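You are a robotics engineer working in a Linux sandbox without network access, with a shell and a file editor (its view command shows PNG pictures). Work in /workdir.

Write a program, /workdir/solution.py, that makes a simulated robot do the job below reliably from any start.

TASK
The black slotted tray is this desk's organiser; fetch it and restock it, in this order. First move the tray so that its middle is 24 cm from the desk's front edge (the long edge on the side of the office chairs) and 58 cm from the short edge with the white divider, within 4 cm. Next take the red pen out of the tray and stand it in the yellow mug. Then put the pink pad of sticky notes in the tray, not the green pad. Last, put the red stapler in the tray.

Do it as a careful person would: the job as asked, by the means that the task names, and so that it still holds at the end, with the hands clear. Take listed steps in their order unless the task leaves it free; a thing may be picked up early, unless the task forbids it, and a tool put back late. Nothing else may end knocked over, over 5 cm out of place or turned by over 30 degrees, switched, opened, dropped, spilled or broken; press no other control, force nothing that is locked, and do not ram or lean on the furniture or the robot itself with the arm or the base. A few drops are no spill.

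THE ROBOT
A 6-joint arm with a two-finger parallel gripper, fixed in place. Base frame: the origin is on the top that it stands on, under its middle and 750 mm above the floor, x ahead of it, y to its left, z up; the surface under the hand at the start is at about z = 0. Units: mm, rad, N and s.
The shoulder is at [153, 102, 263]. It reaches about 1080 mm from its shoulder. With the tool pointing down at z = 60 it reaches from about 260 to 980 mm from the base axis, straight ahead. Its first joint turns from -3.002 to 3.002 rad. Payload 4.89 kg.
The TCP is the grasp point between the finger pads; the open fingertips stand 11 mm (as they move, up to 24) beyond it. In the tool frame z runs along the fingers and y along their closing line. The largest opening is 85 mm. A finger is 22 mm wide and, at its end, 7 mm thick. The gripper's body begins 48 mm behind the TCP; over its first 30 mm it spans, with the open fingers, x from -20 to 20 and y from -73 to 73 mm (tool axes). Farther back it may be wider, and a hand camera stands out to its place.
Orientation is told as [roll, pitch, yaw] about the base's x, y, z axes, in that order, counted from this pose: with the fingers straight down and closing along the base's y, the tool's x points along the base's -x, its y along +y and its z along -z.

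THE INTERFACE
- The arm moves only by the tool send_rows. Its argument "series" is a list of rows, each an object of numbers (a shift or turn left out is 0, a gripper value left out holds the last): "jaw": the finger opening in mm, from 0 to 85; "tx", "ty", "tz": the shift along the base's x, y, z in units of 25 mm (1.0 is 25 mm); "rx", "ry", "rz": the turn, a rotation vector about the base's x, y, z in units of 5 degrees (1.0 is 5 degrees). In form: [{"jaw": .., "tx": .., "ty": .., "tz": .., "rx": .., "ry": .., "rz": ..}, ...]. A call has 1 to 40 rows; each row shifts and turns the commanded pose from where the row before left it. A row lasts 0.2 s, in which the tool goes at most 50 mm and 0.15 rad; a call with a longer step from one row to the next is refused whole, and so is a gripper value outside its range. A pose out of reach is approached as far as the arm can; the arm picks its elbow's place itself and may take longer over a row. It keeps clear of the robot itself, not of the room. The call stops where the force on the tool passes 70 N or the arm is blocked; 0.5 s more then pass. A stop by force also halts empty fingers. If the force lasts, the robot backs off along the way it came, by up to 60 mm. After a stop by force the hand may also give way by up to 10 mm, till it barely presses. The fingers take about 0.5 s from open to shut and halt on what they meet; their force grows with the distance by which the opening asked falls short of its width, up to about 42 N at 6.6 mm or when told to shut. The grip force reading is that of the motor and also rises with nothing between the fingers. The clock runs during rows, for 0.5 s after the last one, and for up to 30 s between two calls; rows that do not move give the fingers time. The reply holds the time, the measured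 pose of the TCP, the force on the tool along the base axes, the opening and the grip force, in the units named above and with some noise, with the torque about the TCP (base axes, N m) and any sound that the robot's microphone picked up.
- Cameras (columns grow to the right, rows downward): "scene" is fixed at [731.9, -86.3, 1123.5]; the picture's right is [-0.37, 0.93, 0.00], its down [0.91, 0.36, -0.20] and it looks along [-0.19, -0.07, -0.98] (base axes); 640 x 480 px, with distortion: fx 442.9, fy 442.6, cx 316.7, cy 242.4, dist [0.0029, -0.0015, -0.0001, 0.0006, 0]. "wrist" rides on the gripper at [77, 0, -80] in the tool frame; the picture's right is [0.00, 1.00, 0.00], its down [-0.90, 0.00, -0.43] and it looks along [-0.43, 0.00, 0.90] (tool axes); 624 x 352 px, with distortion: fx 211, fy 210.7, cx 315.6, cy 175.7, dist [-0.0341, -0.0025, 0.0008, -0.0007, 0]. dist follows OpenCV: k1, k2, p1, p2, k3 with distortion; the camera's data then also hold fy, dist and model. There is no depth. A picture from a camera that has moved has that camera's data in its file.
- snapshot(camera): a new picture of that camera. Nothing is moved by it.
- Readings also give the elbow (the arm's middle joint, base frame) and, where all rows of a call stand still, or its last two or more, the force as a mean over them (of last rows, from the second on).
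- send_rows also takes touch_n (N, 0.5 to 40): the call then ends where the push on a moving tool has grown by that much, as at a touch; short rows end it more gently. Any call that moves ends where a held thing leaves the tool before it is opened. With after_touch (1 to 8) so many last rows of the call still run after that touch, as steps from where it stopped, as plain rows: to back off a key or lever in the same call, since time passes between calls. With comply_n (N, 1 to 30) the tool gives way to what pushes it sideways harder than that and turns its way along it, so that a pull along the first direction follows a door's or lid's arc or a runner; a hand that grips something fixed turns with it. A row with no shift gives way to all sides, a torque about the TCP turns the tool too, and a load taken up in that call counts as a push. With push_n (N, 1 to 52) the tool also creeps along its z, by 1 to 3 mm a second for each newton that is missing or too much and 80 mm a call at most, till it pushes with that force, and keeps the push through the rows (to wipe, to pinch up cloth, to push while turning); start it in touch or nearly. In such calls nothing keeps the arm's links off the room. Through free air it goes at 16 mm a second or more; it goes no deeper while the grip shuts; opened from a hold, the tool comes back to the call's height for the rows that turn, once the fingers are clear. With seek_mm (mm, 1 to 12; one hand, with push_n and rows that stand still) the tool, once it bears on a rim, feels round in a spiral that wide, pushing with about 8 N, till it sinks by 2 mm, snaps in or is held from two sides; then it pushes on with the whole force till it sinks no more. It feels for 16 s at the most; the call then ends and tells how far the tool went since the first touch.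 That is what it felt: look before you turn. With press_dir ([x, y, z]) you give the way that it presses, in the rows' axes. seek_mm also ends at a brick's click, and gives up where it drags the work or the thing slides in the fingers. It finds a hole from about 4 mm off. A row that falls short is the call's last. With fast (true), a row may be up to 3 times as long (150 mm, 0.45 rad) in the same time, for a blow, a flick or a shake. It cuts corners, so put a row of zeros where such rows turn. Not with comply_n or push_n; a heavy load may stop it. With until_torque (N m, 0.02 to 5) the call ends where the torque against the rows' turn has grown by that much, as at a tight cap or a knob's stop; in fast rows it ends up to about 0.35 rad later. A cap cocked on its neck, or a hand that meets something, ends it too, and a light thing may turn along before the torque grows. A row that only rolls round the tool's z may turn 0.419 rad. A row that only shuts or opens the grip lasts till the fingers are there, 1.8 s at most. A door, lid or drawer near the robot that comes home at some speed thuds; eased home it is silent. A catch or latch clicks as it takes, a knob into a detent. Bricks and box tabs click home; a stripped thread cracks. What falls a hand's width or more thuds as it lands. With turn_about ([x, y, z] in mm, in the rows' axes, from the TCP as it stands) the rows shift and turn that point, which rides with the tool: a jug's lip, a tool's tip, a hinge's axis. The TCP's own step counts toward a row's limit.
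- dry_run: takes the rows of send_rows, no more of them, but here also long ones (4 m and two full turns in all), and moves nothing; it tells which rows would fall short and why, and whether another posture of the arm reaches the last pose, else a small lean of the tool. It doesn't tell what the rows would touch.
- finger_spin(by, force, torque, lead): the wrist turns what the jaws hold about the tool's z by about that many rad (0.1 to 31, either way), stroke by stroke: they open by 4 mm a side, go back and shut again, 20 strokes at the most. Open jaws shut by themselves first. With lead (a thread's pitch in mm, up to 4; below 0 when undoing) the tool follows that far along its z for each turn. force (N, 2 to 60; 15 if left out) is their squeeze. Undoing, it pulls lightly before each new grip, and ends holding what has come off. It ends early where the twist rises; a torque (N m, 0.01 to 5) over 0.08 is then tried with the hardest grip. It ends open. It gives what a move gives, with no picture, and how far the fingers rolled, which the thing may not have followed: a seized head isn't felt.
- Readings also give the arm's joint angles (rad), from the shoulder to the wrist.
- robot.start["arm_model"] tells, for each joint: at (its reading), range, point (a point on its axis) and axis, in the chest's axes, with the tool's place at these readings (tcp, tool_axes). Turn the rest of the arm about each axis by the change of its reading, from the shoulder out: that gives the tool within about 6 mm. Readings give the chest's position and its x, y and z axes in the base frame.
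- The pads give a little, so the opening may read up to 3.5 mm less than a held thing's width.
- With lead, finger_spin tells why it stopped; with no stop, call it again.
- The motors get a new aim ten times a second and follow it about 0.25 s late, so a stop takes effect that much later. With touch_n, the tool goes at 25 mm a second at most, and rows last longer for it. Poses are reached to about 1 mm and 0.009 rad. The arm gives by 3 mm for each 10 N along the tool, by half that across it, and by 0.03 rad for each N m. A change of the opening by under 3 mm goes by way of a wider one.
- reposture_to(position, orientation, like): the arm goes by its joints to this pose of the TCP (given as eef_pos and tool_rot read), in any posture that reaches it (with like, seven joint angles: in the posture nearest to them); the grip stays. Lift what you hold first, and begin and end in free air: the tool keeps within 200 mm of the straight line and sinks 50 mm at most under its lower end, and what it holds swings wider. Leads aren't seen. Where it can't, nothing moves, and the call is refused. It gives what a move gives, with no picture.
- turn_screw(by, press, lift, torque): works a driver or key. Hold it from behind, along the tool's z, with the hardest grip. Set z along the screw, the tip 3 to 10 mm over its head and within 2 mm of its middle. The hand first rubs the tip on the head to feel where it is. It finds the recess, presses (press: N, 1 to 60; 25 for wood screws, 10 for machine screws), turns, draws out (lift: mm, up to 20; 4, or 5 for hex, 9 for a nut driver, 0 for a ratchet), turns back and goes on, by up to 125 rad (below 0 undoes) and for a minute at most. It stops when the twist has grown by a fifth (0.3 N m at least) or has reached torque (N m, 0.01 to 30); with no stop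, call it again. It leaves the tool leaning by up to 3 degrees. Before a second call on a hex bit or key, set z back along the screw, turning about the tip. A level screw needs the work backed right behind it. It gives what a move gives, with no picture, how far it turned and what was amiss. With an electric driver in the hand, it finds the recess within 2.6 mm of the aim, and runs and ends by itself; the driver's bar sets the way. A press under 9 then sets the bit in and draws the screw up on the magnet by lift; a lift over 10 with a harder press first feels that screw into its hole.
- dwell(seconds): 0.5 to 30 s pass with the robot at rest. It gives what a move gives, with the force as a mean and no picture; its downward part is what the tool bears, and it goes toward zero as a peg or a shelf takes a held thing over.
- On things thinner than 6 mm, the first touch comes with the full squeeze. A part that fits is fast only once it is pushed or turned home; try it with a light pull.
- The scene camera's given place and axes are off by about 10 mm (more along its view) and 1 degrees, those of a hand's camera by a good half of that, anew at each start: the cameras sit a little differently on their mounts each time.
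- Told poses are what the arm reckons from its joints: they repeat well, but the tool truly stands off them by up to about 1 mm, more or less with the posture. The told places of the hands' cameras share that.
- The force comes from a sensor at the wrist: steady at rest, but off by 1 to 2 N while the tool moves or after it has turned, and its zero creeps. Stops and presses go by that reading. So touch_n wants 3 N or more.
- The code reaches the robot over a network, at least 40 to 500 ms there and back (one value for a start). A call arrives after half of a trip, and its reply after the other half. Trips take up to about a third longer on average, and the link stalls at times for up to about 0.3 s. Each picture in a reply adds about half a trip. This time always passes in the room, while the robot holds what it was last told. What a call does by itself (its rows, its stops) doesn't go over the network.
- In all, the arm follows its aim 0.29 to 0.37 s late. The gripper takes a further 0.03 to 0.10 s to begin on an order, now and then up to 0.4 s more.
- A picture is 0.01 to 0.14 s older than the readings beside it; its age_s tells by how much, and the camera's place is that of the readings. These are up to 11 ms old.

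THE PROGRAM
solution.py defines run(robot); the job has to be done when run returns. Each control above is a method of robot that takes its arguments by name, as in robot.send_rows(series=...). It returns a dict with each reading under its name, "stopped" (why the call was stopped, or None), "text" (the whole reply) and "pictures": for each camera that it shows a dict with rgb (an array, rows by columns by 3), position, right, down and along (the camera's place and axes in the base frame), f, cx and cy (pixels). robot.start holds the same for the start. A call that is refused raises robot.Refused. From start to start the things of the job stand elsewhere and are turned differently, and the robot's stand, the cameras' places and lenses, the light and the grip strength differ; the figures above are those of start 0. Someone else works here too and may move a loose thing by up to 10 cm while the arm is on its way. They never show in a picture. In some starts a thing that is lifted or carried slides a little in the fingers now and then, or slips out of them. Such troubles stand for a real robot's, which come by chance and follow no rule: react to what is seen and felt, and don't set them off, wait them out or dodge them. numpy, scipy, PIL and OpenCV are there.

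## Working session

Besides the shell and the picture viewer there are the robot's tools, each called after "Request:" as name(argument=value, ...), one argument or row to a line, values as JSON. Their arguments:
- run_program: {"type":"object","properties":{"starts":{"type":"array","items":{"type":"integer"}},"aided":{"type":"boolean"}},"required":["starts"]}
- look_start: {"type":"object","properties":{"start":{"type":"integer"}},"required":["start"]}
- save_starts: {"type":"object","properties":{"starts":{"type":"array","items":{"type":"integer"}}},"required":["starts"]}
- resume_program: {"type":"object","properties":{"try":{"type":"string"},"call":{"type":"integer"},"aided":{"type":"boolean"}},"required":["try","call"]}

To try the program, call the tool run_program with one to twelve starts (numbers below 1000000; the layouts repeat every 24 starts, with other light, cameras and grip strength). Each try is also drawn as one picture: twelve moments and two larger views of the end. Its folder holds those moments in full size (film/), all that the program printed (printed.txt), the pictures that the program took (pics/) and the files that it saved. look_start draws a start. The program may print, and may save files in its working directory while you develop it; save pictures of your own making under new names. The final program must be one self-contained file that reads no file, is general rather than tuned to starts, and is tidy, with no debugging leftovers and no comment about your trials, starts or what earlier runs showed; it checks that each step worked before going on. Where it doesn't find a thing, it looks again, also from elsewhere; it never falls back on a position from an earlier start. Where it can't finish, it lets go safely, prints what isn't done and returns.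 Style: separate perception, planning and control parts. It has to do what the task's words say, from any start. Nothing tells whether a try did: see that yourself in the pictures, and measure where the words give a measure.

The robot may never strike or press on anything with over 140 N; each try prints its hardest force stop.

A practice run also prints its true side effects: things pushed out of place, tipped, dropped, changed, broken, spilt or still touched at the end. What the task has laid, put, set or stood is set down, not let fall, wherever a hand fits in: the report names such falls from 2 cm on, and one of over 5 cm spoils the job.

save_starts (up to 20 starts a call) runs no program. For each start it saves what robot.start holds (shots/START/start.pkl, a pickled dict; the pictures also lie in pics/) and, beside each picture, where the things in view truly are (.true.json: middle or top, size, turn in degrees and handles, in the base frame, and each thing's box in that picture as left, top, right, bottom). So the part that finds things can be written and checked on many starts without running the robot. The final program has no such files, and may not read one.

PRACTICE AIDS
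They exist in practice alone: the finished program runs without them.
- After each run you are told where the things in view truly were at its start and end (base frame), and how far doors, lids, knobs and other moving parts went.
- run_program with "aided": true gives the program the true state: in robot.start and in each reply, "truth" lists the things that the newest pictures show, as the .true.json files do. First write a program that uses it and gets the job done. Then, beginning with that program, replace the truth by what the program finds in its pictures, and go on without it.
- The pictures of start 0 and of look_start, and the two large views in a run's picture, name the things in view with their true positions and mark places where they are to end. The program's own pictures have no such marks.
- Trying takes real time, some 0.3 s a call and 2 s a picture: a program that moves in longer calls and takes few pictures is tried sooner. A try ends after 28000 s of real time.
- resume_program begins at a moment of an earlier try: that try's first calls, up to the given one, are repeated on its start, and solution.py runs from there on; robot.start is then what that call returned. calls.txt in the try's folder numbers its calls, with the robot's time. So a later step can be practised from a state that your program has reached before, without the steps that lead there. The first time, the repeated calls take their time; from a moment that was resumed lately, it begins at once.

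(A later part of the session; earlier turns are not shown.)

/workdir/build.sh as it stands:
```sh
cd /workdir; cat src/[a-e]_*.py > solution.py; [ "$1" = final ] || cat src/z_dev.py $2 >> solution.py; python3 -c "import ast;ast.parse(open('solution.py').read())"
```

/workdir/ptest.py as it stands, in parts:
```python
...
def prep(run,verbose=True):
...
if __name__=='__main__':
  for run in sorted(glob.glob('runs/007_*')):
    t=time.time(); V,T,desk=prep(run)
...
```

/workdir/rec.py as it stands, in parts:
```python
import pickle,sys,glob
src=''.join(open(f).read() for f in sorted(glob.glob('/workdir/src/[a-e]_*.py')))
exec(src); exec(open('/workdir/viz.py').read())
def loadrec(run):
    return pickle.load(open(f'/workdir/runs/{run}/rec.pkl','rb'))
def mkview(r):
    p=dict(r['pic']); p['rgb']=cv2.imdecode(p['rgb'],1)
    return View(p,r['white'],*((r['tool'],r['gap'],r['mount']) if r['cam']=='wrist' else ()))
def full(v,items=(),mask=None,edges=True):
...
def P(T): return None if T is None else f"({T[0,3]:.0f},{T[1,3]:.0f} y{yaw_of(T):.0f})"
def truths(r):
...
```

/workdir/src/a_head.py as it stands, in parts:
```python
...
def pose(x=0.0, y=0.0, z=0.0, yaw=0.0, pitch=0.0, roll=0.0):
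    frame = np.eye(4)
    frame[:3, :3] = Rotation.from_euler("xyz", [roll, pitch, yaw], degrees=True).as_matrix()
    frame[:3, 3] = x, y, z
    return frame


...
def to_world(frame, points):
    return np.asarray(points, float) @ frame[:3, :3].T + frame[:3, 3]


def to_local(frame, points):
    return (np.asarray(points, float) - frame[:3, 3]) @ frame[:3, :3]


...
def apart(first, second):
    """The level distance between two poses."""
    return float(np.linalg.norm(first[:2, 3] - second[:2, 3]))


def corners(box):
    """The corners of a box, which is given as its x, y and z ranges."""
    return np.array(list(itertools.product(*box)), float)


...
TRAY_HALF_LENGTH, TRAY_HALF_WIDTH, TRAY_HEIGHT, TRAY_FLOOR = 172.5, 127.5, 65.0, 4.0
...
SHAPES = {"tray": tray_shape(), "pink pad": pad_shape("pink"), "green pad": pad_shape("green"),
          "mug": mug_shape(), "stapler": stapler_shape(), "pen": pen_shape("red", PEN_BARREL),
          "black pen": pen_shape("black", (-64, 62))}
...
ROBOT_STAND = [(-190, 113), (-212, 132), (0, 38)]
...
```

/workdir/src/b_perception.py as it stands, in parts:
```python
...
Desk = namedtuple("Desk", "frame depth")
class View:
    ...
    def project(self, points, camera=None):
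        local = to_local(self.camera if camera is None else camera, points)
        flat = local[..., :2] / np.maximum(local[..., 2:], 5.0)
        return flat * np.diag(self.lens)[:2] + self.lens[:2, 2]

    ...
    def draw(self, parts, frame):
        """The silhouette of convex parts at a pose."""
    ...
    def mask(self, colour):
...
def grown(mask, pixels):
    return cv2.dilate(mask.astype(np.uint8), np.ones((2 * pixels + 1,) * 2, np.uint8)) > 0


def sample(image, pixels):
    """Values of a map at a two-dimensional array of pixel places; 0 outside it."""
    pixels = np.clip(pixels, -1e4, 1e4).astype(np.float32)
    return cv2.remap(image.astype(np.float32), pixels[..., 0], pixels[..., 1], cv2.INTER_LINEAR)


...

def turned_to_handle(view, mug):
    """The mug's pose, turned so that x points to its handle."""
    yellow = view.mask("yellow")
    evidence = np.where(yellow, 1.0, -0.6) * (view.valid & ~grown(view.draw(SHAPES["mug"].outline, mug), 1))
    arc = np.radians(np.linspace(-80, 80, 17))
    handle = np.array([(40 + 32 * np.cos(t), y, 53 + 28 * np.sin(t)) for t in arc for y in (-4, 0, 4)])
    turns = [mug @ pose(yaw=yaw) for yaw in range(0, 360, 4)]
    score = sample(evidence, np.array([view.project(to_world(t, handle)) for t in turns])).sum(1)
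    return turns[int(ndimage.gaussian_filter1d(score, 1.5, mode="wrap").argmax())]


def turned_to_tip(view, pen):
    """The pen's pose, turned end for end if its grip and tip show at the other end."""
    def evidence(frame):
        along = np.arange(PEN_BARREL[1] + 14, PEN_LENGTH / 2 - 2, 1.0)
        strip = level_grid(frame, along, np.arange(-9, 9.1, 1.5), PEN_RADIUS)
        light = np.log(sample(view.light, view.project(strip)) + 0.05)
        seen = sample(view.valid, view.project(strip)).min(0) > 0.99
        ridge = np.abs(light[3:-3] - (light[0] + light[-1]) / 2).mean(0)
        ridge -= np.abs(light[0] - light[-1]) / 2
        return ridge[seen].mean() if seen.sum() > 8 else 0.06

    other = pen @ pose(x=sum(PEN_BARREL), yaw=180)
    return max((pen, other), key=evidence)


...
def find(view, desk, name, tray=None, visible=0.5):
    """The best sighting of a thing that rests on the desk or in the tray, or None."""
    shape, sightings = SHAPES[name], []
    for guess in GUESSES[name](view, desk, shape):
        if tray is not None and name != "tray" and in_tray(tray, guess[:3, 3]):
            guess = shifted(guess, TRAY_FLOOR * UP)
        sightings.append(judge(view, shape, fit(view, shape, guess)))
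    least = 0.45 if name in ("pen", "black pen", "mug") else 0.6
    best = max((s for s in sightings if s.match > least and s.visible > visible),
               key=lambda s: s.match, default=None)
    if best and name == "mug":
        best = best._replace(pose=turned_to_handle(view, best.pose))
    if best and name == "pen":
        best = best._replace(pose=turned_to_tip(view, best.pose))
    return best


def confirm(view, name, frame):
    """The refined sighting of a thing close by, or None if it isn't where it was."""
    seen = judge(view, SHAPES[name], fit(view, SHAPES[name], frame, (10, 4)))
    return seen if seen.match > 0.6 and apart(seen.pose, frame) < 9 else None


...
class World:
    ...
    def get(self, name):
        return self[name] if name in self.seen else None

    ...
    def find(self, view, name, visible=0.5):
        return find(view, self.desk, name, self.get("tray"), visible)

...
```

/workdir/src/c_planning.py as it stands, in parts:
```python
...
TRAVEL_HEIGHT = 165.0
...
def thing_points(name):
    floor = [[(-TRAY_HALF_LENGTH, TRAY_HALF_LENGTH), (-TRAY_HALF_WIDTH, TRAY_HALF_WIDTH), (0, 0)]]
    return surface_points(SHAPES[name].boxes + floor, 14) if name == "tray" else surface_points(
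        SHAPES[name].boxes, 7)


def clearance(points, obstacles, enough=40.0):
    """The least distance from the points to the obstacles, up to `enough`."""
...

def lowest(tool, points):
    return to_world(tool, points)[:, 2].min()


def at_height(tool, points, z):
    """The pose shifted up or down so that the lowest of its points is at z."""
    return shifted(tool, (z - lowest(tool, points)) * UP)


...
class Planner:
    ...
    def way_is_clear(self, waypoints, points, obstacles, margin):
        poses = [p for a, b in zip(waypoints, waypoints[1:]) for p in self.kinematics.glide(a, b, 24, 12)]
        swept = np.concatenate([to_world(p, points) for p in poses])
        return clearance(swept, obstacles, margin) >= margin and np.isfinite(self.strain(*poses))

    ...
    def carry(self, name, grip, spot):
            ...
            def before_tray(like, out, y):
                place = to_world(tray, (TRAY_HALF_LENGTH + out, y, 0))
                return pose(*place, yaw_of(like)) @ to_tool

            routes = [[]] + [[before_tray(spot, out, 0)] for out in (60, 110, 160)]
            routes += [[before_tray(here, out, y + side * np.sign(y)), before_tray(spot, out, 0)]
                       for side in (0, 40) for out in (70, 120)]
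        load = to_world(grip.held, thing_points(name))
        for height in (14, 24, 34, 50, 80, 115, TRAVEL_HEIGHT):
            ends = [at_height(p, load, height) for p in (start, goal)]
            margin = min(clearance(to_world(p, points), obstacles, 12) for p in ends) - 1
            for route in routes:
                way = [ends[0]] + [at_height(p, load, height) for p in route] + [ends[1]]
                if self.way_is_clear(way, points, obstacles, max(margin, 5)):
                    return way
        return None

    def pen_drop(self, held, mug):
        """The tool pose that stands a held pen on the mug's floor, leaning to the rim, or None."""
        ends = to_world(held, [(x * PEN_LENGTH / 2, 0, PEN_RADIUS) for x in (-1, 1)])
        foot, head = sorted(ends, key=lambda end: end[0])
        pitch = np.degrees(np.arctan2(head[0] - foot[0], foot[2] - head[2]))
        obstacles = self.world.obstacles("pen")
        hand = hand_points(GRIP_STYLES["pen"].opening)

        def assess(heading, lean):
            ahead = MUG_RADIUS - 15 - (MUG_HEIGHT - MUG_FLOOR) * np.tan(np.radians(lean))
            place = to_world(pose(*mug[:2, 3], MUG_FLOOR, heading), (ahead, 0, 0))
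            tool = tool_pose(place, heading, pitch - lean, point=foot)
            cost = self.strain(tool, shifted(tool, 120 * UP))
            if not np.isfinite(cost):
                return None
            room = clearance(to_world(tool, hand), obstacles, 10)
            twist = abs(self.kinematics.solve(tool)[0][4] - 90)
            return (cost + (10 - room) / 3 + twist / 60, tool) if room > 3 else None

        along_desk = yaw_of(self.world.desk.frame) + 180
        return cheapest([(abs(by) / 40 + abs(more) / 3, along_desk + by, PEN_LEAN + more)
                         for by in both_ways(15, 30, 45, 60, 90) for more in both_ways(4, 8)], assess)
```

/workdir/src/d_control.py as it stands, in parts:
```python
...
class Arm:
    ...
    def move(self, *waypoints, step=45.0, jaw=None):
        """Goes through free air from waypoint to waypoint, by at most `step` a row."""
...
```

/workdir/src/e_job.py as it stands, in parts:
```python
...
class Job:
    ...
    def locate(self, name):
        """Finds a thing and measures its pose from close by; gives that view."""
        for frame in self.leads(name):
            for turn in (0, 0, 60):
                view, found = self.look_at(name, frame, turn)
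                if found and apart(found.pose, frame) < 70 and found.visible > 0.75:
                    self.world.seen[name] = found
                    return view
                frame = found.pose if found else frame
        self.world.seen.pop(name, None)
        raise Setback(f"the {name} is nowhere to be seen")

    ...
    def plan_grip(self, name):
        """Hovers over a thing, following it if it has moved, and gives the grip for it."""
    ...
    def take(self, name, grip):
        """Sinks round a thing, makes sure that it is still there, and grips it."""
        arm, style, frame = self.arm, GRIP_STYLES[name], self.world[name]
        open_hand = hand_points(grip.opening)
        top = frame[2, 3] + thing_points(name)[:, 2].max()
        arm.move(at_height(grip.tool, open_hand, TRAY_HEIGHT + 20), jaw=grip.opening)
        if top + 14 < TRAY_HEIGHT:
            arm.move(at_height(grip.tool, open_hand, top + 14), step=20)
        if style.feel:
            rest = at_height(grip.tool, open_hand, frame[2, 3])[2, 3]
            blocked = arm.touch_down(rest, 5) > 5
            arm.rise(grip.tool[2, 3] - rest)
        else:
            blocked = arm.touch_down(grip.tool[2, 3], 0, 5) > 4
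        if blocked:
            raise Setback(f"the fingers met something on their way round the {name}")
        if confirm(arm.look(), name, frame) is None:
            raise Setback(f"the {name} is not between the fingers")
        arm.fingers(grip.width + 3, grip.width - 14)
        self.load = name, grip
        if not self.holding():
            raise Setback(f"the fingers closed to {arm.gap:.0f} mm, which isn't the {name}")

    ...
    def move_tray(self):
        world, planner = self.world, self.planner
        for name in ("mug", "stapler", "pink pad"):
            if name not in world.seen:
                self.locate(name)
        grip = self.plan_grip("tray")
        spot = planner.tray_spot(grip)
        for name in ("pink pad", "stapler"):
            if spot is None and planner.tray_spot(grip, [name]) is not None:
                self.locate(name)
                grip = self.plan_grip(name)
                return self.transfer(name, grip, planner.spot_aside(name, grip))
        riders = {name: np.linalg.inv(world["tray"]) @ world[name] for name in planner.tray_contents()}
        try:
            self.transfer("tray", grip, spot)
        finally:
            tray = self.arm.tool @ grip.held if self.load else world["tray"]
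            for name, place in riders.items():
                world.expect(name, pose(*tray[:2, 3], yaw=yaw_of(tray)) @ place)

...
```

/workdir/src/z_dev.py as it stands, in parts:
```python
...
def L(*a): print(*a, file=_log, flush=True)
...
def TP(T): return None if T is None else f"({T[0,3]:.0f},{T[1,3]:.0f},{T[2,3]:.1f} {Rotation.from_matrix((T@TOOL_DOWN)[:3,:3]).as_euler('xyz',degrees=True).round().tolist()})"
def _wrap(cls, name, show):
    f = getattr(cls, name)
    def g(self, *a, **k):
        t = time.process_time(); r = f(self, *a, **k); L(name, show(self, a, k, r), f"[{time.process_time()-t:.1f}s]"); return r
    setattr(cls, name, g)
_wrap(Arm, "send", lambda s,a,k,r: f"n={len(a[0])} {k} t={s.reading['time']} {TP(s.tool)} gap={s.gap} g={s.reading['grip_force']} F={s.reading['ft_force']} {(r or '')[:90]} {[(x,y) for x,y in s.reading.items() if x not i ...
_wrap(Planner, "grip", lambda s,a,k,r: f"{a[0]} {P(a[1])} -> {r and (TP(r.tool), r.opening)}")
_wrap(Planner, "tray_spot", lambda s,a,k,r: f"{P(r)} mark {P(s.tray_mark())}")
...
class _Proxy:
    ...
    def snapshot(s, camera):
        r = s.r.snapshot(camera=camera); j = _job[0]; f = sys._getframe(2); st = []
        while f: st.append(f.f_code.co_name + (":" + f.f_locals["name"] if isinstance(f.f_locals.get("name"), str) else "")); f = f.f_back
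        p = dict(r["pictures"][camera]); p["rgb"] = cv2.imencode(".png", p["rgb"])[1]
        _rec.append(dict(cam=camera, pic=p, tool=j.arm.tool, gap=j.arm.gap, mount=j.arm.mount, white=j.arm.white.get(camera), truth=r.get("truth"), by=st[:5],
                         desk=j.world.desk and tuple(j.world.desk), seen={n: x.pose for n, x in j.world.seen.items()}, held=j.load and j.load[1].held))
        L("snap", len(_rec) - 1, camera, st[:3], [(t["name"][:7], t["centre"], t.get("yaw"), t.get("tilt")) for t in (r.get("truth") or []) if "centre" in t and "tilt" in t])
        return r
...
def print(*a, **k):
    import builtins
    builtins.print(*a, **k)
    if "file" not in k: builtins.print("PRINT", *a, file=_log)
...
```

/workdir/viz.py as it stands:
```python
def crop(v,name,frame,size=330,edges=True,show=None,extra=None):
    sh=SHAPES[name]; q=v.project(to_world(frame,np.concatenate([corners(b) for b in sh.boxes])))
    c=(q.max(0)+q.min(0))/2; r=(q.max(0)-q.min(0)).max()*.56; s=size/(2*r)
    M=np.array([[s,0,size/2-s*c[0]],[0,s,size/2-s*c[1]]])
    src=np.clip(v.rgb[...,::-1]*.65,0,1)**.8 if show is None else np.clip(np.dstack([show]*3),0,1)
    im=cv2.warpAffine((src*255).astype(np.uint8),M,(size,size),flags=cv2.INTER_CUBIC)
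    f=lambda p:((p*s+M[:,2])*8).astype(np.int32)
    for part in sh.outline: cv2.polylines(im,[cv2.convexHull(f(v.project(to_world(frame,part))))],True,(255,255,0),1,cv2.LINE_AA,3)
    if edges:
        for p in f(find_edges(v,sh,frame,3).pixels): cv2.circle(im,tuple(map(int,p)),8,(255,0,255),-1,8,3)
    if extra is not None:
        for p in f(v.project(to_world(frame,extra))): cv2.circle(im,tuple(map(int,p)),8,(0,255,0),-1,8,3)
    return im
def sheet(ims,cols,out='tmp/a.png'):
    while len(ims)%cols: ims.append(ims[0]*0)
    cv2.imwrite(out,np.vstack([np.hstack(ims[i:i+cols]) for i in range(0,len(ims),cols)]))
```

View /workdir/tmp/a.png

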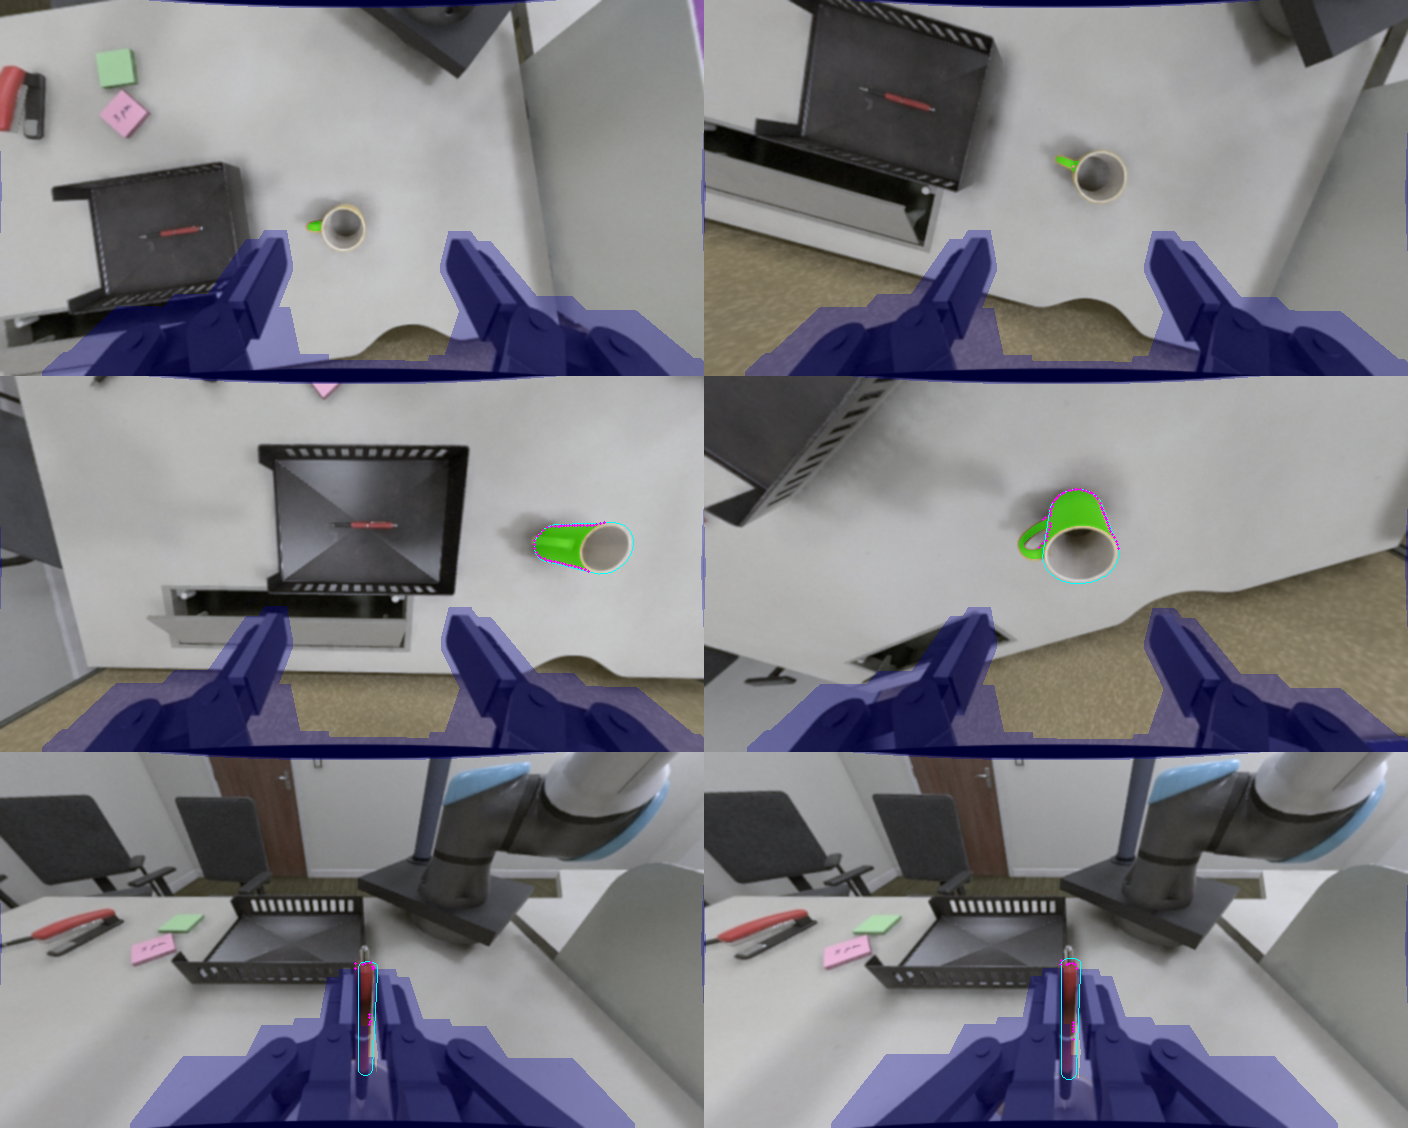

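```bash
cd /workdir && python3 - <<'EOF'
exec(open('/workdir/rec.py').read())
R=loadrec('010_start0')
def sc(view,mug):
    yellow = view.mask("yellow")
    evidence = np.where(yellow, 1.0, -0.6) * (view.valid & ~grown(view.draw(SHAPES["mug"].outline, mug), 1))
    arc = np.radians(np.linspace(-80, 80, 17))
    handle = np.array([(40 + 32 * np.cos(t), y, 53 + 28 * np.sin(t)) for t in arc for y in (-4, 0, 4)])
    turns = [mug @ pose(yaw=yaw) for yaw in range(0, 360, 4)]
    score = sample(evidence, np.array([view.project(to_world(t, handle)) for t in turns])).mean(1)
    return ndimage.gaussian_filter1d(score, 1.5, mode="wrap").max()
for i,r in enumerate(R):
    if i<2: continue
    r=dict(r); r['mount']=R[-1]['mount']; v=mkview(r); s=find(v,Desk(*R[-1]['desk']),'mug')
    if s: print(i,P(s.pose),P(truths(r).get('mug')),np.round(s[1:],2),round(sc(v,s.pose),2))
import ptest
for run in sorted(glob.glob('runs/007_*')):
    V,T,desk=ptest.prep(run,False)
    for k,v in V.items():
        s=ptest.find(v,desk,'mug')
        if s: print(run[-7:],k,P(s.pose),P(T['mug']),np.round(s[1:],2),round(sc(v,s.pose),2))
EOF
```

```text
11 (509,124 y120) (509,123 y-52) [  0.77   1.   586.95] 0.0
15 (496,137 y-65) (494,137 y-65) [  0.73   1.   308.52] 0.49
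19 (497,137 y-67) (494,137 y-65) [  0.74   1.   311.24] 0.42
25 (497,137 y-65) (494,137 y-65) [  0.74   1.   311.62] 0.47
42 (497,137 y-64) (494,137 y-65) [  0.74   1.   311.26] 0.43
start11 tray (460,200 y-9) (457,197 y-5) [  0.8   0.9 570.4] 0.31
start13 tray (475,209 y77) (472,198 y73) [  0.8   0.9 620.7] 0.12
start14 s2 (500,-75 y102) (498,-81 y39) [  0.7   0.8 575.4] 0.0
start14 tray (497,-76 y40) (498,-81 y39) [  0.6   1.  472. ] 0.16
start18 tray (418,151 y-92) (427,153 y-97) [  0.8   0.7 663.4] 0.19
start21 tray (416,83 y-114) (413,82 y-114) [  0.8   1.  539. ] 0.55
start22 tray (522,168 y-109) (524,162 y-112) [  0.8   1.  571.7] 0.33
start22 scene (522,196 y-109) (524,162 y-112) [   0.5    1.  1255. ] -0.02
_start3 tray (438,33 y177) (446,32 y180) [  0.8   1.  549.9] 0.34
_start6 tray (408,266 y97) (409,273 y-69) [  0.8   1.  599.7] 0.0
```

```bash
cd /workdir && cat > ed.py <<'EOF'
def sub(p, old, new):
    p='/workdir/src/'+p; s=open(p).read(); assert s.count(old)==1,(p,s.count(old),old[:60]); open(p,'w').write(s.replace(old,new))
def span(p, a, b, new):
    p='/workdir/src/'+p; s=open(p).read(); assert s.count(a)==1,(p,s.count(a),a); i=s.index(a); j=s.index(b,i+1) if b else len(s); open(p,'w').write(s[:i]+new+s[j:])
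A,B,C,D,E,Z='a_head.py b_perception.py c_planning.py d_control.py e_job.py z_dev.py'.split()
EOF
python3 - <<'EOF'
exec(open('/workdir/ed.py').read())
span(B,'def turned_to_handle','def turned_to_tip','''def turned_to_handle(view, mug):
    """The mug's sighting, turned so that x points to the handle; partial if that is hidden."""
    beside = view.valid & ~grown(view.draw(SHAPES["mug"].outline, mug.pose), 1)
    evidence = np.where(view.mask("yellow"), 1.0, -0.6) * beside
    handle = [(40 + 32 * np.cos(t), y, 53 + 28 * np.sin(t))
              for t in np.radians(np.linspace(-80, 80, 17)) for y in (-4, 0, 4)]
    turns = [mug.pose @ pose(yaw=yaw) for yaw in range(0, 360, 4)]
    score = sample(evidence, np.array([view.project(to_world(t, handle)) for t in turns])).mean(1)
    score = ndimage.gaussian_filter1d(score, 1.5, mode="wrap")
    return mug._replace(pose=turns[int(score.argmax())],
                        visible=mug.visible if score.max() > 0.12 else min(mug.visible, 0.6))


''')
sub(B,'best = best._replace(pose=turned_to_handle(view, best.pose))','best = turned_to_handle(view, best)')
sub(B,'''    return seen if seen.match > 0.6 and apart(seen.pose, frame) < 9 else None
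''','''    ends = np.concatenate(SHAPES[name].outline)
    moved = np.linalg.norm(to_world(seen.pose, ends) - to_world(frame, ends), axis=1).max()
    return seen if seen.match > 0.6 and moved < 11 else None
''')
sub(C,'''def lowest(tool''','''def widened(obstacle, by):
    frame, (xs, ys, zs) = obstacle
    return frame, [np.add(xs, (-by, by)), np.add(ys, (-by, by)), zs]


def lowest(tool''')
span(C,'        for height in (14, 24','    def pen_drop','''        choices = itertools.product((14, 23, 34, 48, 80, 115, TRAVEL_HEIGHT), (26, 14, 5, 0))
        for height, slack in sorted(choices, key=lambda choice: choice[0] - 1.2 * choice[1]):
            ends = [at_height(p, load, height) for p in (start, goal)]
            at_ends = np.concatenate([to_world(p, points) for p in ends])
            gaps = np.array([clearance(at_ends, [obstacle]) for obstacle in obstacles])
            margin = np.clip(gaps.min() - 1, 4, 9)
            wide = list(map(widened, obstacles, np.clip((gaps - margin - 2) * 0.7, 0, slack)))
            for route in routes:
                way = [ends[0]] + [at_height(p, load, height) for p in route] + [ends[1]]
                if self.way_is_clear(way, points, wide, margin):
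                    return way
        return None

''')
sub(C,'gaps = np.array([clearance(at_ends, [obstacle]) for','gaps = np.array([clearance(at_ends, [obstacle], 50) for')
sub(E,'''        top = frame[2, 3] + thing_points(name)[:, 2].max()
''','')
sub(E,'''        if top + 14 < TRAY_HEIGHT:
            arm.move(at_height(grip.tool, open_hand, top + 14), step=20)
''','')
sub(E,'''            if name not in world.seen:
                self.locate(name)
        grip = self.plan_grip("tray")''','''            if name == "mug" or name not in world.seen:
                self.locate(name)
        grip = self.plan_grip("tray")''')
sub(E,'for turn in (0, 0, 60):','for turn in (0, 60, -60):')
span(Z,'_wrap(Arm, "send"','_wrap(Planner, "grip"','''_last = {}
def TR(r):
    out = []
    for t in r.get("truth") or []:
        if "centre" not in t or "yaw" not in t: continue
        n = t["name"] + ("G" if t["name"] == "sticky notes" and t["yaw"] == -45 else "B" if t["name"] == "pen" and t["yaw"] == -10 else "")
        x = [int(c) for c in t["centre"]] + [int(t["yaw"]), int(t.get("tilt", 0))]
        if n not in _last or np.abs(np.subtract(x, _last[n])).max() > 1: _last[n] = x; out.append(f"{n}{x}".replace(" ", ""))
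    return " T:" + " ".join(out) if out else ""
_wrap(Arm, "send", lambda s,a,k,r: f"n={len(a[0])} {k or ''} t={s.reading['time']} {TP(s.tool)} gap={s.gap} g={s.reading['grip_force']:.0f} F={s.reading['ft_force']} {s.reading['ft_torque'] if s.reading['grip_force']>5 else ''} {(r or '')[11:45]} {[(x,y) for x,y in s.reading.items() if x not in _known and not x.startswith(('stopped','mean'))] or ''}{TR(s.reading)}")
''')
span(Z,'        L("snap"','        return r','''        L("snap", len(_rec) - 1, camera[0], "<".join(st[:3]).replace("look_from<", ""), TR(r))
''')
sub(Z,'''f"[{time.process_time()-t:.1f}s]")''','''f"[{time.process_time()-t:.1f}s]" if time.process_time()-t>1 else "")''')
EOF
sh build.sh
```

```text
(no output)
```

Request:
run_program(
  starts=[1,2,3,4,5,6],
  aided=true,
)

```text
start 1: the program ran to its end; ended at 281 s after 120 calls; force stops 0; side effects: none; picture: runs/011_start1/film.png
truly, at the start (base frame, mm): letter tray middle [692.0, -241.0, 33.0], turned 45.0 degrees; spare desk top [513.0, -293.0, 0.0], turned -45.0 degrees; pen middle [692.0, -241.0, 9.0], turned -45.0 degrees; mug middle [472.0, 143.0, 48.0], turned 62.0 degrees; sticky notes middle [569.0, -657.0, 5.0], turned -95.0 degrees; letter tray top [692.0, -241.0, 4.0], turned 45.0 degrees; stapler middle [625.0, -513.0, 16.0], turned -27.0 degrees
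truly, at the end (base frame, mm): letter tray middle [350.0, -263.0, 33.0], turned 38.0 degrees; spare desk top [513.0, -293.0, 0.0], turned -45.0 degrees; pen middle [451.0, 125.0, 66.0], turned -24.0 degrees; mug middle [468.0, 143.0, 48.0], turned 63.0 degrees; sticky notes middle [307.0, -210.0, 9.0], turned -51.0 degrees; letter tray top [350.0, -263.0, 4.0], turned 38.0 degrees; stapler middle [402.0, -325.0, 20.0], turned -142.0 degrees; stapler arm middle [401.0, -326.0, 45.0], turned to -0.0 degrees (shut 0.0, open 9.0); sticky notes middle [473.0, -559.0, 5.0], turned -45.0 degrees
truly, parts that move: stapler arm turns from 0 (shut) to 9 (open) degrees: -0 at the start, -0 to -0 on the way, -0 at the end; cable flap turns from 0 (shut) to 88 (open) degrees: 37 at the start, 37 to 37 on the way, 37 at the end
The job is done.

start 2: the program ran to its end; ended at 308 s after 151 calls; force stops 0; side effects: none; picture: runs/011_start2/film.png
truly, at the start (base frame, mm): letter tray middle [665.0, -268.0, 33.0], turned 45.0 degrees; spare desk top [548.0, -258.0, 0.0], turned -45.0 degrees; pen middle [665.0, -268.0, 9.0], turned -45.0 degrees; mug middle [426.0, 88.0, 48.0], turned 97.0 degrees; sticky notes middle [477.0, -466.0, 5.0], turned 56.0 degrees; letter tray top [665.0, -268.0, 4.0], turned 45.0 degrees; stapler middle [586.0, -628.0, 16.0], turned -72.0 degrees
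truly, at the end (base frame, mm): letter tray middle [378.0, -218.0, 33.0], turned 45.0 degrees; spare desk top [548.0, -258.0, 0.0], turned -45.0 degrees; pen middle [417.0, 85.0, 74.0], turned -45.0 degrees; mug middle [427.0, 86.0, 48.0], turned 97.0 degrees; sticky notes middle [328.0, -168.0, 9.0], turned 45.0 degrees; letter tray top [378.0, -218.0, 4.0], turned 45.0 degrees; stapler middle [435.0, -273.0, 20.0], turned -135.0 degrees; stapler arm middle [434.0, -274.0, 45.0], turned to -0.0 degrees (shut 0.0, open 9.0); sticky notes middle [446.0, -587.0, 5.0], turned -45.0 degrees
truly, parts that move: stapler arm turns from 0 (shut) to 9 (open) degrees: -0 at the start, -0 to -0 on the way, -0 at the end
Trying to put the pink pad in the tray: a move ended early (stopped in row 12: the held thing left the tool; the commanded pose is now the measured one).
The job is done.

start 3: the program ran to its end; ended at 333 s after 142 calls; force stops 0; side effects: none; picture: runs/011_start3/film.png
truly, at the start (base frame, mm): letter tray middle [605.0, -328.0, 33.0], turned 45.0 degrees; spare desk top [477.0, -329.0, 0.0], turned -45.0 degrees; pen middle [605.0, -328.0, 9.0], turned -45.0 degrees; mug middle [427.0, 32.0, 48.0], turned 180.0 degrees; sticky notes middle [253.0, -494.0, 5.0], turned 117.0 degrees; letter tray top [605.0, -328.0, 4.0], turned 45.0 degrees; stapler middle [528.0, -575.0, 16.0], turned 74.0 degrees; sticky notes middle [386.0, -646.0, 5.0], turned -45.0 degrees; stapler arm middle [529.0, -573.0, 41.0], turned to -0.0 degrees (shut 0.0, open 9.0)
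truly, at the end (base frame, mm): letter tray middle [315.0, -291.0, 33.0], turned 46.0 degrees; spare desk top [477.0, -329.0, 0.0], turned -45.0 degrees; pen middle [358.0, -191.0, 9.0], turned -56.0 degrees; mug middle [427.0, 32.0, 48.0], turned 180.0 degrees; sticky notes middle [253.0, -494.0, 5.0], turned 117.0 degrees; letter tray top [315.0, -291.0, 4.0], turned 46.0 degrees; stapler middle [528.0, -575.0, 16.0], turned 74.0 degrees
truly, parts that move: stapler arm turns from 0 (shut) to 9 (open) degrees: -0 at the start, -0 to -0 on the way, -0 at the end
Trying to stand the red pen in the mug: a move ended early (stopped in row 3: the held thing left the tool; the commanded pose is now the measured one).
Trying to stand the red pen in the mug: a move ended early (stopped in row 11: the held thing left the tool; the commanded pose is now the measured one).
Trying to stand the red pen in the mug: the pen is no longer where it was.
Trying to stand the red pen in the mug: the pen is no longer where it was.
Trying to stand the red pen in the mug: the pen is no longer where it was.
Trying to stand the red pen in the mug: the fingers closed to 0 mm, which isn't the pen.
Stopping: could not stand the red pen in the mug.
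Not done: stand the red pen in the mug; put the pink pad in the tray; put the stapler in the tray.

start 4: the program ran to its end; ended at 260 s after 115 calls; force stops 0; side effects: none; picture: runs/011_start4/film.png
truly, at the start (base frame, mm): letter tray middle [692.0, -296.0, 33.0], turned 45.0 degrees; spare desk top [513.0, -293.0, 0.0], turned -45.0 degrees; pen middle [692.0, -296.0, 9.0], turned -45.0 degrees; mug middle [433.0, 96.0, 48.0], turned 105.0 degrees; sticky notes middle [477.0, -462.0, 5.0], turned 3.0 degrees; letter tray top [692.0, -296.0, 4.0], turned 45.0 degrees; stapler middle [605.0, -551.0, 16.0], turned -81.0 degrees
truly, at the end (base frame, mm): letter tray middle [351.0, -258.0, 33.0], turned 39.0 degrees; spare desk top [513.0, -293.0, 0.0], turned -45.0 degrees; pen middle [428.0, 97.0, 75.0], turned -62.0 degrees; mug middle [434.0, 95.0, 48.0], turned 105.0 degrees; sticky notes middle [307.0, -205.0, 9.0], turned 39.0 degrees; letter tray top [351.0, -258.0, 4.0], turned 39.0 degrees; stapler middle [405.0, -320.0, 20.0], turned -141.0 degrees; stapler arm middle [404.0, -321.0, 45.0], turned to -0.0 degrees (shut 0.0, open 9.0); sticky notes middle [473.0, -614.0, 5.0], turned -45.0 degrees
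truly, parts that move: stapler arm turns from 0 (shut) to 9 (open) degrees: -0 at the start, -0 to -0 on the way, -0 at the end; cable flap turns from 0 (shut) to 88 (open) degrees: 37 at the start, 37 to 37 on the way, 37 at the end
The job is done.

start 5: the program ran to its end; ended at 358 s after 153 calls; force stops 0; side effects: none; picture: runs/011_start5/film.png
truly, at the start (base frame, mm): letter tray middle [665.0, -268.0, 33.0], turned 45.0 degrees; spare desk top [477.0, -329.0, 0.0], turned -45.0 degrees; pen middle [665.0, -268.0, 9.0], turned -45.0 degrees; mug middle [454.0, 104.0, 48.0], turned -157.0 degrees; sticky notes middle [723.0, -544.0, 5.0], turned -141.0 degrees; letter tray top [665.0, -268.0, 4.0], turned 45.0 degrees; stapler middle [629.0, -676.0, 16.0], turned 22.0 degrees; sticky notes middle [446.0, -586.0, 5.0], turned -45.0 degrees
truly, at the end (base frame, mm): letter tray middle [315.0, -299.0, 33.0], turned 41.0 degrees; spare desk top [477.0, -329.0, 0.0], turned -45.0 degrees; pen middle [341.0, -279.0, 9.0], turned -56.0 degrees; mug middle [454.0, 104.0, 48.0], turned -157.0 degrees; sticky notes middle [723.0, -544.0, 5.0], turned -141.0 degrees; letter tray top [315.0, -299.0, 4.0], turned 41.0 degrees; stapler middle [629.0, -676.0, 16.0], turned 22.0 degrees
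truly, parts that move: stapler arm turns from 0 (shut) to 9 (open) degrees: -0 at the start, -0 to -0 on the way, -0 at the end; cable flap turns from 0 (shut) to 88 (open) degrees: 37 at the start, 37 to 37 on the way, 37 at the end
Trying to stand the red pen in the mug: the hand can't get at the mug.
Trying to stand the red pen in the mug: the hand can't get at the mug.
Trying to stand the red pen in the mug: the hand can't get at the mug.
Trying to stand the red pen in the mug: the hand can't get at the mug.
Trying to stand the red pen in the mug: the hand can't get at the mug.
Trying to stand the red pen in the mug: the pen slipped out of the fingers.
Stopping: could not stand the red pen in the mug.
Not done: stand the red pen in the mug; put the pink pad in the tray; put the stapler in the tray.

start 6: the program ran to its end; ended at 203 s after 83 calls; force stops 0; side effects: none; picture: runs/011_start6/film.png
truly, at the start (base frame, mm): letter tray middle [569.0, -173.0, 33.0], turned 45.0 degrees; spare desk top [477.0, -258.0, 0.0], turned -45.0 degrees; pen middle [569.0, -173.0, 9.0], turned -45.0 degrees; mug middle [416.0, 255.0, 48.0], turned -69.0 degrees; sticky notes middle [414.0, -575.0, 5.0], turned -10.0 degrees; letter tray top [569.0, -173.0, 4.0], turned 45.0 degrees; stapler middle [699.0, -447.0, 16.0], turned 36.0 degrees
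truly, at the end (base frame, mm): letter tray middle [340.0, -232.0, 33.0], turned 58.0 degrees; spare desk top [477.0, -258.0, 0.0], turned -45.0 degrees; pen middle [338.0, -231.0, 9.0], turned -32.0 degrees; mug middle [416.0, 255.0, 48.0], turned -69.0 degrees; sticky notes middle [414.0, -575.0, 5.0], turned -10.0 degrees; letter tray top [340.0, -232.0, 4.0], turned 58.0 degrees; stapler middle [699.0, -447.0, 16.0], turned 36.0 degrees; sticky notes middle [350.0, -491.0, 5.0], turned -45.0 degrees
truly, parts that move: stapler arm turns from 0 (shut) to 9 (open) degrees: -0 at the start, -0 to -0 on the way, -0 at the end
Trying to move the tray to its place: a move ended early (it fell short).
Trying to move the tray to its place: the tray is no longer where it was.
Trying to move the tray to its place: the tray is no longer where it was.
Trying to move the tray to its place: the tray is no longer where it was.
Trying to move the tray to its place: the tray is no longer where it was.
Trying to move the tray to its place: the tray is no longer where it was.
Stopping: could not move the tray to its place.
Not done: move the tray to its place; stand the red pen in the mug; put the pink pad in the tray; put the stapler in the tray.
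```

```bash
cd /workdir && cat > lg <<'EOF'
#!/bin/bash
# lg run from-pattern n
sed -e "s/'//g" -e 's/\.0\b//g' -e 's/, /,/g' -e 's/  */ /g' -e 's/-0\b\([],]\)/0\1/g' runs/$1/log.txt | awk -v p="$2" -v n="$3" '!f && $0~p {f=1} f && c++<n' | cut -c1-${4:-230}
EOF
chmod +x lg; ./lg 011_start3 "locate pen" 75
```

```text
locate pen (310.4,-292.9,4 y-44.2) [ 0.84 1. 284.85] 
grip pen (310.4,-292.9,4 y-44.2) -> ((279,-262,28.9 [0,0,-44]),30) 
send n=4 t=115.3 (279,-262,133.6 [0,0,-45]) gap=85 g=0 F=[0,0,0.5] 
snap 18 w plan_grip:pen<stand_pen 
grip pen (310.7,-293.9,4 y-44.4) -> ((279,-263,28.9 [0,0,-44]),30) 
send n=1 t=117.2 (279,-263,108.3 [0,0,-44]) gap=30.4 g=0 F=[-0.1,0.5,0.1] 
send n=29 {touch_n: 4} t=123.6 (279,-263,27.6 [0,0,-44]) gap=30.4 g=0 F=[0.4,-0.7,1.2] row 29: the force on the tool chan 
send n=1 t=124.6 (279,-263,28.6 [0,0,-44]) gap=30.4 g=0 F=[0.9,-0.2,-0.1] 
snap 19 w take:pen<stand_pen<see_to 
confirm pen m=0.91 d=0.2
send n=3 t=126.4 (279,-263,28.7 [0,0,-44]) gap=12.3 g=28 F=[0.3,-0.6,-0.1] [0.09,0.07,0] 
send n=8 t=128.8 (279,-263,145.5 [0,0,-44]) gap=12 g=28 F=[0.1,-0.4,0] [0.07,0.02,-0.01] T:pen[309,-292,126,-45,0] 
pen_drop held (-44,0,24.9 [0,0,0]) mug (446.9,31.3,0 y177.4) (450,28,121.4 [0,76,135]) 
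send n=3 t=130.1 (279,-262,190.9 [0,0,-44]) gap=10.8 g=0 F=[0.2,-0.9,0] T:pen[308,-299,35,-42,150] 
send n=18 t=131.3 (283,-262,192.4 [0,0,-44]) gap=0 g=20 F=[-0.4,-0.1,0.2] [0.04,-0.04,0] row 3: the held thing left the too T:pen[297,-311,8,-37,54] 
PRINT Trying to stand the red pen in the mug: a move ended early (stopped in row 3: the held thing left the tool; the commanded pose is now the measured one).
send n=2 t=132.8 (283,-262,192.5 [0,0,-44]) gap=30 g=0 F=[0.3,-0.2,0.1] 
send n=14 t=136.4 (385,26,221.3 [0,-18,4]) gap=30 g=0 F=[0.3,-0.4,-0.7] 
send n=1 t=138 (386,26,221.1 [0,-17,5]) gap=85 g=0 F=[0.2,-0.3,-0.7] 
snap 20 w look_at:mug<locate:mug 
locate mug (446.5,31.1,0 y-179.8) [ 0.73 1. 318.27] 
send n=16 t=142.2 (333,-314,199.1 [0,7,-49]) gap=85 g=0 F=[0.9,-0.7,0.9] 
snap 21 w look_at:pen<locate:pen 
locate pen (297.5,-311.2,4 y-37.4) [ 0.81 1. 287.19] 
grip pen (297.5,-311.2,4 y-37.4) -> ((263,-284,28.9 [0,0,-37]),30) 
send n=4 t=144.1 (263,-284,134 [0,0,-37]) gap=85 g=0 F=[0.6,-0.7,0.4] 
snap 22 w plan_grip:pen<stand_pen 
grip pen (298.1,-311.7,4 y-37) -> ((263,-285,28.9 [0,0,-37]),30) 
send n=1 t=146 (263,-286,108.9 [0,0,-37]) gap=30 g=0 F=[0.3,-0.7,0.6] 
send n=29 {touch_n: 4} t=152.5 (263,-285,27.4 [0,0,-37]) gap=30 g=0 F=[-0.6,-0.1,0.7] row 29: the force on the tool chan 
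send n=1 t=153.4 (263,-285,28.6 [0,0,-37]) gap=30 g=0 F=[-0.7,0.1,0] 
snap 23 w take:pen<stand_pen<see_to 
confirm pen m=0.89 d=0.7
send n=3 t=155.4 (263,-285,28.6 [0,0,-37]) gap=12.3 g=28 F=[-0.6,0.3,0] [-0.05,-0.07,-0.01] 
send n=7 t=157.5 (263,-285,145.2 [0,0,-37]) gap=12.3 g=28 F=[-0.5,-0.4,-0.5] [0.06,-0.06,0] T:pen[297,-310,125,-37,54] 
pen_drop held (-44,0,24.9 [0,0,0]) mug (446.5,31.1,0 y-179.8) (450,28,121.4 [0,76,135]) 
send n=3 t=158.9 (263,-284,190.2 [0,0,-37]) gap=12.3 g=28 F=[0.1,0,-1] [0,0.02,-0.02] T:pen[297,-310,170,-37,54] 
send n=18 t=161.7 (392,-253,261.9 [0,0,-30]) gap=0 g=22 F=[0.2,0,0.1] [0,0.04,-0.01] row 11: the held thing left the to [(heard,thud,thud)] T:pen[352,-194,9,-57,18] 
PRINT Trying to stand the red pen in the mug: a move ended early (stopped in row 11: the held thing left the tool; the commanded pose is now the measured one).
send n=2 t=163 (392,-253,261.8 [0,0,-30]) gap=30 g=0 F=[0.7,0,0.3] 
send n=11 t=166 (385,26,221.9 [0,-17,4]) gap=30 g=0 F=[-0.2,-0.4,-0.6] 
send n=1 t=167.5 (385,26,220.7 [0,-17,5]) gap=85 g=0 F=[-0.4,0.1,-1.2] 
snap 24 w look_at:mug<locate:mug 
locate mug (446.8,31,0 y178.9) [ 0.74 1. 318.48] 
send n=13 t=171.2 (454,-294,199.6 [0,6,-37]) gap=85 g=0 F=[-0.3,0.6,0.3] 
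snap 25 w look_at:pen<locate:pen 
send n=11 t=174.5 (554,-507,199.3 [0,7,12]) gap=85 g=0 F=[0.2,0.4,0] 
snap 26 w look_at:pen<locate:pen 
send n=27 t=181 (517,-542,198.8 [0,6,-107]) gap=85 g=0 F=[0.2,0.1,-0.2] 
snap 27 w look_at:pen<locate:pen 
snap 28 s <genexpr><leads:pen<locate:pen 
send n=16 t=185.6 (369,-218,199.2 [0,7,-35]) gap=85 g=0 F=[-0.1,-0.1,0.3] 
snap 29 w look_at:pen<locate:pen 
send n=14 t=189.5 (372,-188,198.8 [0,7,25]) gap=85 g=0 F=[0.3,0.8,0.6] 
snap 30 w look_at:pen<locate:pen 
send n=27 t=196 (342,-231,199 [0,6,-95]) gap=85 g=0 F=[-0.5,-0.7,0.1] 
snap 31 w look_at:pen<locate:pen 
locate pen (353.3,-194.4,4 y-57.9) [ 0.85 1. 285.38] [1.6s]
grip pen (353.3,-194.4,4 y-57.9) -> ((367,-235,31.6 [-30,0,122]),20) 
send n=34 t=204.7 (323,-263,122.6 [-30,0,122]) gap=85 g=0 F=[-0.1,-0.7,0.9] 
snap 32 w plan_grip:pen<stand_pen 
PRINT Trying to stand the red pen in the mug: the pen is no longer where it was.
send n=5 t=206.7 (322,-263,199.9 [-30,0,122]) gap=85 g=0 F=[0.4,-0.9,1.2] 
send n=52 t=218.6 (386,26,221.4 [0,-17,5]) gap=85 g=0 F=[-0.7,0,-0.7] 
snap 33 w look_at:mug<locate:mug 
locate mug (446.5,31.2,0 y-180) [ 0.73 1. 319.04] 
send n=13 t=222.3 (377,-211,198.6 [0,6,-34]) gap=85 g=0 F=[0.5,0.2,-0.1] 
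send n=1 t=223.2 (379,-210,199.8 [0,6,-33]) gap=85 g=0 F=[-0.5,0.1,0.3] 
snap 34 w look_at:pen<locate:pen 
locate pen (353.4,-194.3,4 y-57.6) [ 0.81 1. 285.73] 
grip pen (353.4,-194.3,4 y-57.6) -> ((367,-235,31.6 [-30,0,122]),20) 
send n=48 t=235.6 (323,-263,122.9 [-30,0,123]) gap=85 g=0 F=[0,-0.5,1.6] 
snap 35 w plan_grip:pen<stand_pen 
PRINT Trying to stand the red pen in the mug: the pen is no longer where it was.
send n=5 t=237.5 (323,-263,198.7 [-30,0,122]) gap=85 g=0 F=[-0.3,0.2,0.7] 
```

```bash
cd /workdir && ./lg 011_start5 "confirm pen" 14; echo; ./lg 011_start6 "survey desk" 36 300
```

```text
confirm pen m=0.88 d=1
send n=3 t=130.8 (286,-264,28.4 [0,0,-50]) gap=12 g=33 F=[0.2,0.7,-0.2] [-0.1,0.04,-0.01] 
send n=7 t=133.1 (286,-264,146 [0,0,-50]) gap=12 g=33 F=[0.1,0.5,-0.7] [-0.08,0.01,-0.04] T:pen[313,-297,126,-50,1] 
pen_drop held (-44,0,24.9 [0,0,0]) mug (472.1,111.7,0 y-154.9) None 
PRINT Trying to stand the red pen in the mug: the hand cant get at the mug.
send n=42 {touch_n: 4} t=142.1 (287,-264,28.3 [0,0,-50]) gap=12 g=33 F=[0.2,0,1.5] [-0.04,0.01,0.04] row 40: the force on the tool chan T:pen[313,-297,9,-50,3] 
send n=3 {touch_n: 4} t=143.4 (287,-264,28.3 [0,0,-50]) gap=12 g=33 F=[0.3,-0.1,0.8] [0,0.04,0.01] row 2: the force on the tool chang 
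send n=2 t=144.9 (287,-264,28.3 [0,0,-50]) gap=30.4 g=0 F=[0.1,0.3,-0.3] T:pen[310,-300,8,-50,54] 
send n=10 t=147.9 (286,-264,188.5 [0,0,-50]) gap=30.4 g=0 F=[0.2,-0.3,-0.8] 
send n=17 t=152.2 (414,96,221 [0,-18,15]) gap=30.4 g=0 F=[0.8,0,-1.3] 
send n=1 t=154 (412,95,221.2 [0,-18,15]) gap=84.8 g=0 F=[0.5,0.2,-1.6] 
snap 20 w look_at:mug<locate:mug 
locate mug (472.5,112,0 y-155.6) [ 0.74 1. 317.33] 
send n=18 t=159 (334,-321,198.9 [0,7,-49]) gap=84.8 g=0 F=[0.8,0,-0.8] 

survey desk (-275.3,26.5,0 y-45.1) 686 mount (-4.8,-6.8,6.8 y0.3) [(tray,(574.1,-178.4,0 y-44.9)),(pink pad,(413.2,-575.3,0 y170.5)),(green pad,(350.3,-492,0 y44.9)),(mug,(411.4,272.9,0 y-69.4)),(stapler,(699.7,-445.6,0 y-144)),(pen,(571.4,-173,4 y-46)),(black pen,(800.9,-685.4,0 y170))] [5.1s]
send n=1 t=54.3 (368,-630,175.8 [0,0,11]) gap=85 g=0 F=[-0.6,0.1,-0.1] 
send n=20 t=59.2 (613,-140,343.8 [0,15,45]) gap=85 g=0 F=[-1,3.7,0.3] 
snap 11 w look_at:tray<locate:tray 
locate tray (571.1,-175.2,0 y-45) [ 0.88 1. 433.03] 
send n=16 t=64.1 (363,234,220.4 [0,-17,38]) gap=85 g=0 F=[0.1,0.1,1.1] 
send n=1 t=65.2 (363,235,221.4 [0,-17,38]) gap=85 g=0 F=[0.1,0.5,0.9] 
snap 12 w look_at:mug<locate:mug 
locate mug (412.4,272.4,0 y-70.3) [ 0.77 1. 309.68] 
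grip tray (571.1,-175.2,0 y-45) -> ((483,-264,51.8 [3,0,-45]),34) 
send n=20 t=70.6 (433,-229,251.2 [3,0,-45]) gap=85 g=0 F=[0.9,-2.8,-0.5] 
snap 13 w plan_grip:tray<move_tray:pink pad 
confirm tray m=0.65 d=2
grip tray (569.2,-174.3,0 y-44.9) -> ((481,-263,51.8 [3,0,-45]),34) 
tray_spot (316.1,-215.2,0 y-24.9) mark (304.1,-215.2,0 y-45.1) 
carry [(481,-263,65.8 [3,0,-45]),(263,-329,65.8 [3,0,-25])] 
send n=6 t=73.8 (480,-263,109.9 [3,0,-45]) gap=34.3 g=0 F=[0.9,-2.8,-0.2] 
send n=20 {touch_n: 5} t=78.8 (481,-262,52.6 [3,0,-45]) gap=34.3 g=0 F=[0.1,-0.3,-0.1] 
snap 14 w take:tray<transfer:tray<move_tray:stapler 
confirm tray m=0.75 d=4.7
send n=3 t=81.2 (481,-262,52.8 [3,0,-45]) gap=2.9 g=27 F=[0.1,0.3,0.3] [-0.19,-0.09,0.04] 
send n=1 t=82.2 (480,-262,64.5 [2,0,-45]) gap=2.9 g=26 F=[0,-0.1,-3.6] [-0.29,0.26,0] T:lettertray[569,-173,43,45,1] pen[569,-173,19,-45,1] 
send n=14 t=85.9 (269,-336,68.1 [3,-1,-26]) gap=6 g=30 F=[24.9,-17.4,-6.2] [-0.64,0.05,-0.74] T:lettertray[339,-231,48,56,1] pen[338,-231,24,-33,1] 
PRINT Trying to move the tray to its place: a move ended early (it fell short).
send n=6 {touch_n: 4} t=87.9 (270,-336,59.4 [3,-1,-27]) gap=5.7 g=30 F=[7.5,-4.1,-2.6] [-0.19,0.07,-0.58] row 6: the force on the tool chang T:lettertray[340,-231,39,56,2] pen[338,-230,16,-33,2] 
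send n=3 {touch_n: 4} t=89.2 (270,-336,59.2 [3,-1,-28]) gap=5.2 g=29 F=[6.8,0.1,-3.4] [-0.46,0.18,-0.72] row 3: the force on the tool chang 
send n=2 t=91.5 (270,-337,59.7 [3,-1,-29]) gap=34.1 g=0 F=[-0.1,0.4,-0.9] T:lettertray[340,-232,33,58,0] pen[338,-231,9,-32,0] 
send n=8 t=94 (268,-334,188.8 [3,-1,-26]) gap=34.1 g=0 F=[0.3,1.2,-0.7] 
send n=21 t=99.1 (304,-274,343.1 [0,14,-118]) gap=85 g=0 F=[1.6,-3.2,-2.2] 
snap 15 w look_at:tray<locate:tray 
locate tray (340.4,-233.5,0 y-32.4) [ 0.93 1. 432.49] 
send n=33 t=107.3 (364,236,221.3 [0,-17,38]) gap=85 g=0 F=[-0.3,3,0.4] 
send n=1 t=108.4 (364,234,221.3 [0,-17,38]) gap=85 g=0 F=[-0.9,3.4,0.5] 
snap 16 w look_at:mug<locate:mug 
locate mug (412.3,272.8,0 y-71.3) [ 0.77 1. 309.27] 
grip tray (340.4,-233.5,0 y-32.4) -> ((273,-339,51.8 [3,0,-32]),34) 
```

```bash
cd /workdir && python3 - <<'EOF'
exec(open('/workdir/rec.py').read())
def box(im,v,frame,b,col=(0,255,255)):
    c=corners(b); q=v.project(to_world(frame,c)); z=to_local(v.camera,to_world(frame,c))[:,2]
    for i in range(8):
        for j in range(i):
            if (c[i]!=c[j]).sum()==1 and min(z[i],z[j])>20: cv2.line(im,tuple(q[i].astype(int)),tuple(q[j].astype(int)),col,1,cv2.LINE_AA)
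ims=[]
for run,ids in (('011_start6',(2,12,13,15)),('011_start1',(2,15))):
    R=loadrec(run)
    for i in ids:
        r=dict(R[i]); r['mount']=R[-1]['mount']; v=mkview(r); im=full(v); box(im,v,np.eye(4),ROBOT_STAND); ims.append(im)
sheet(ims,2)
EOF
```

```text
(no output)
```

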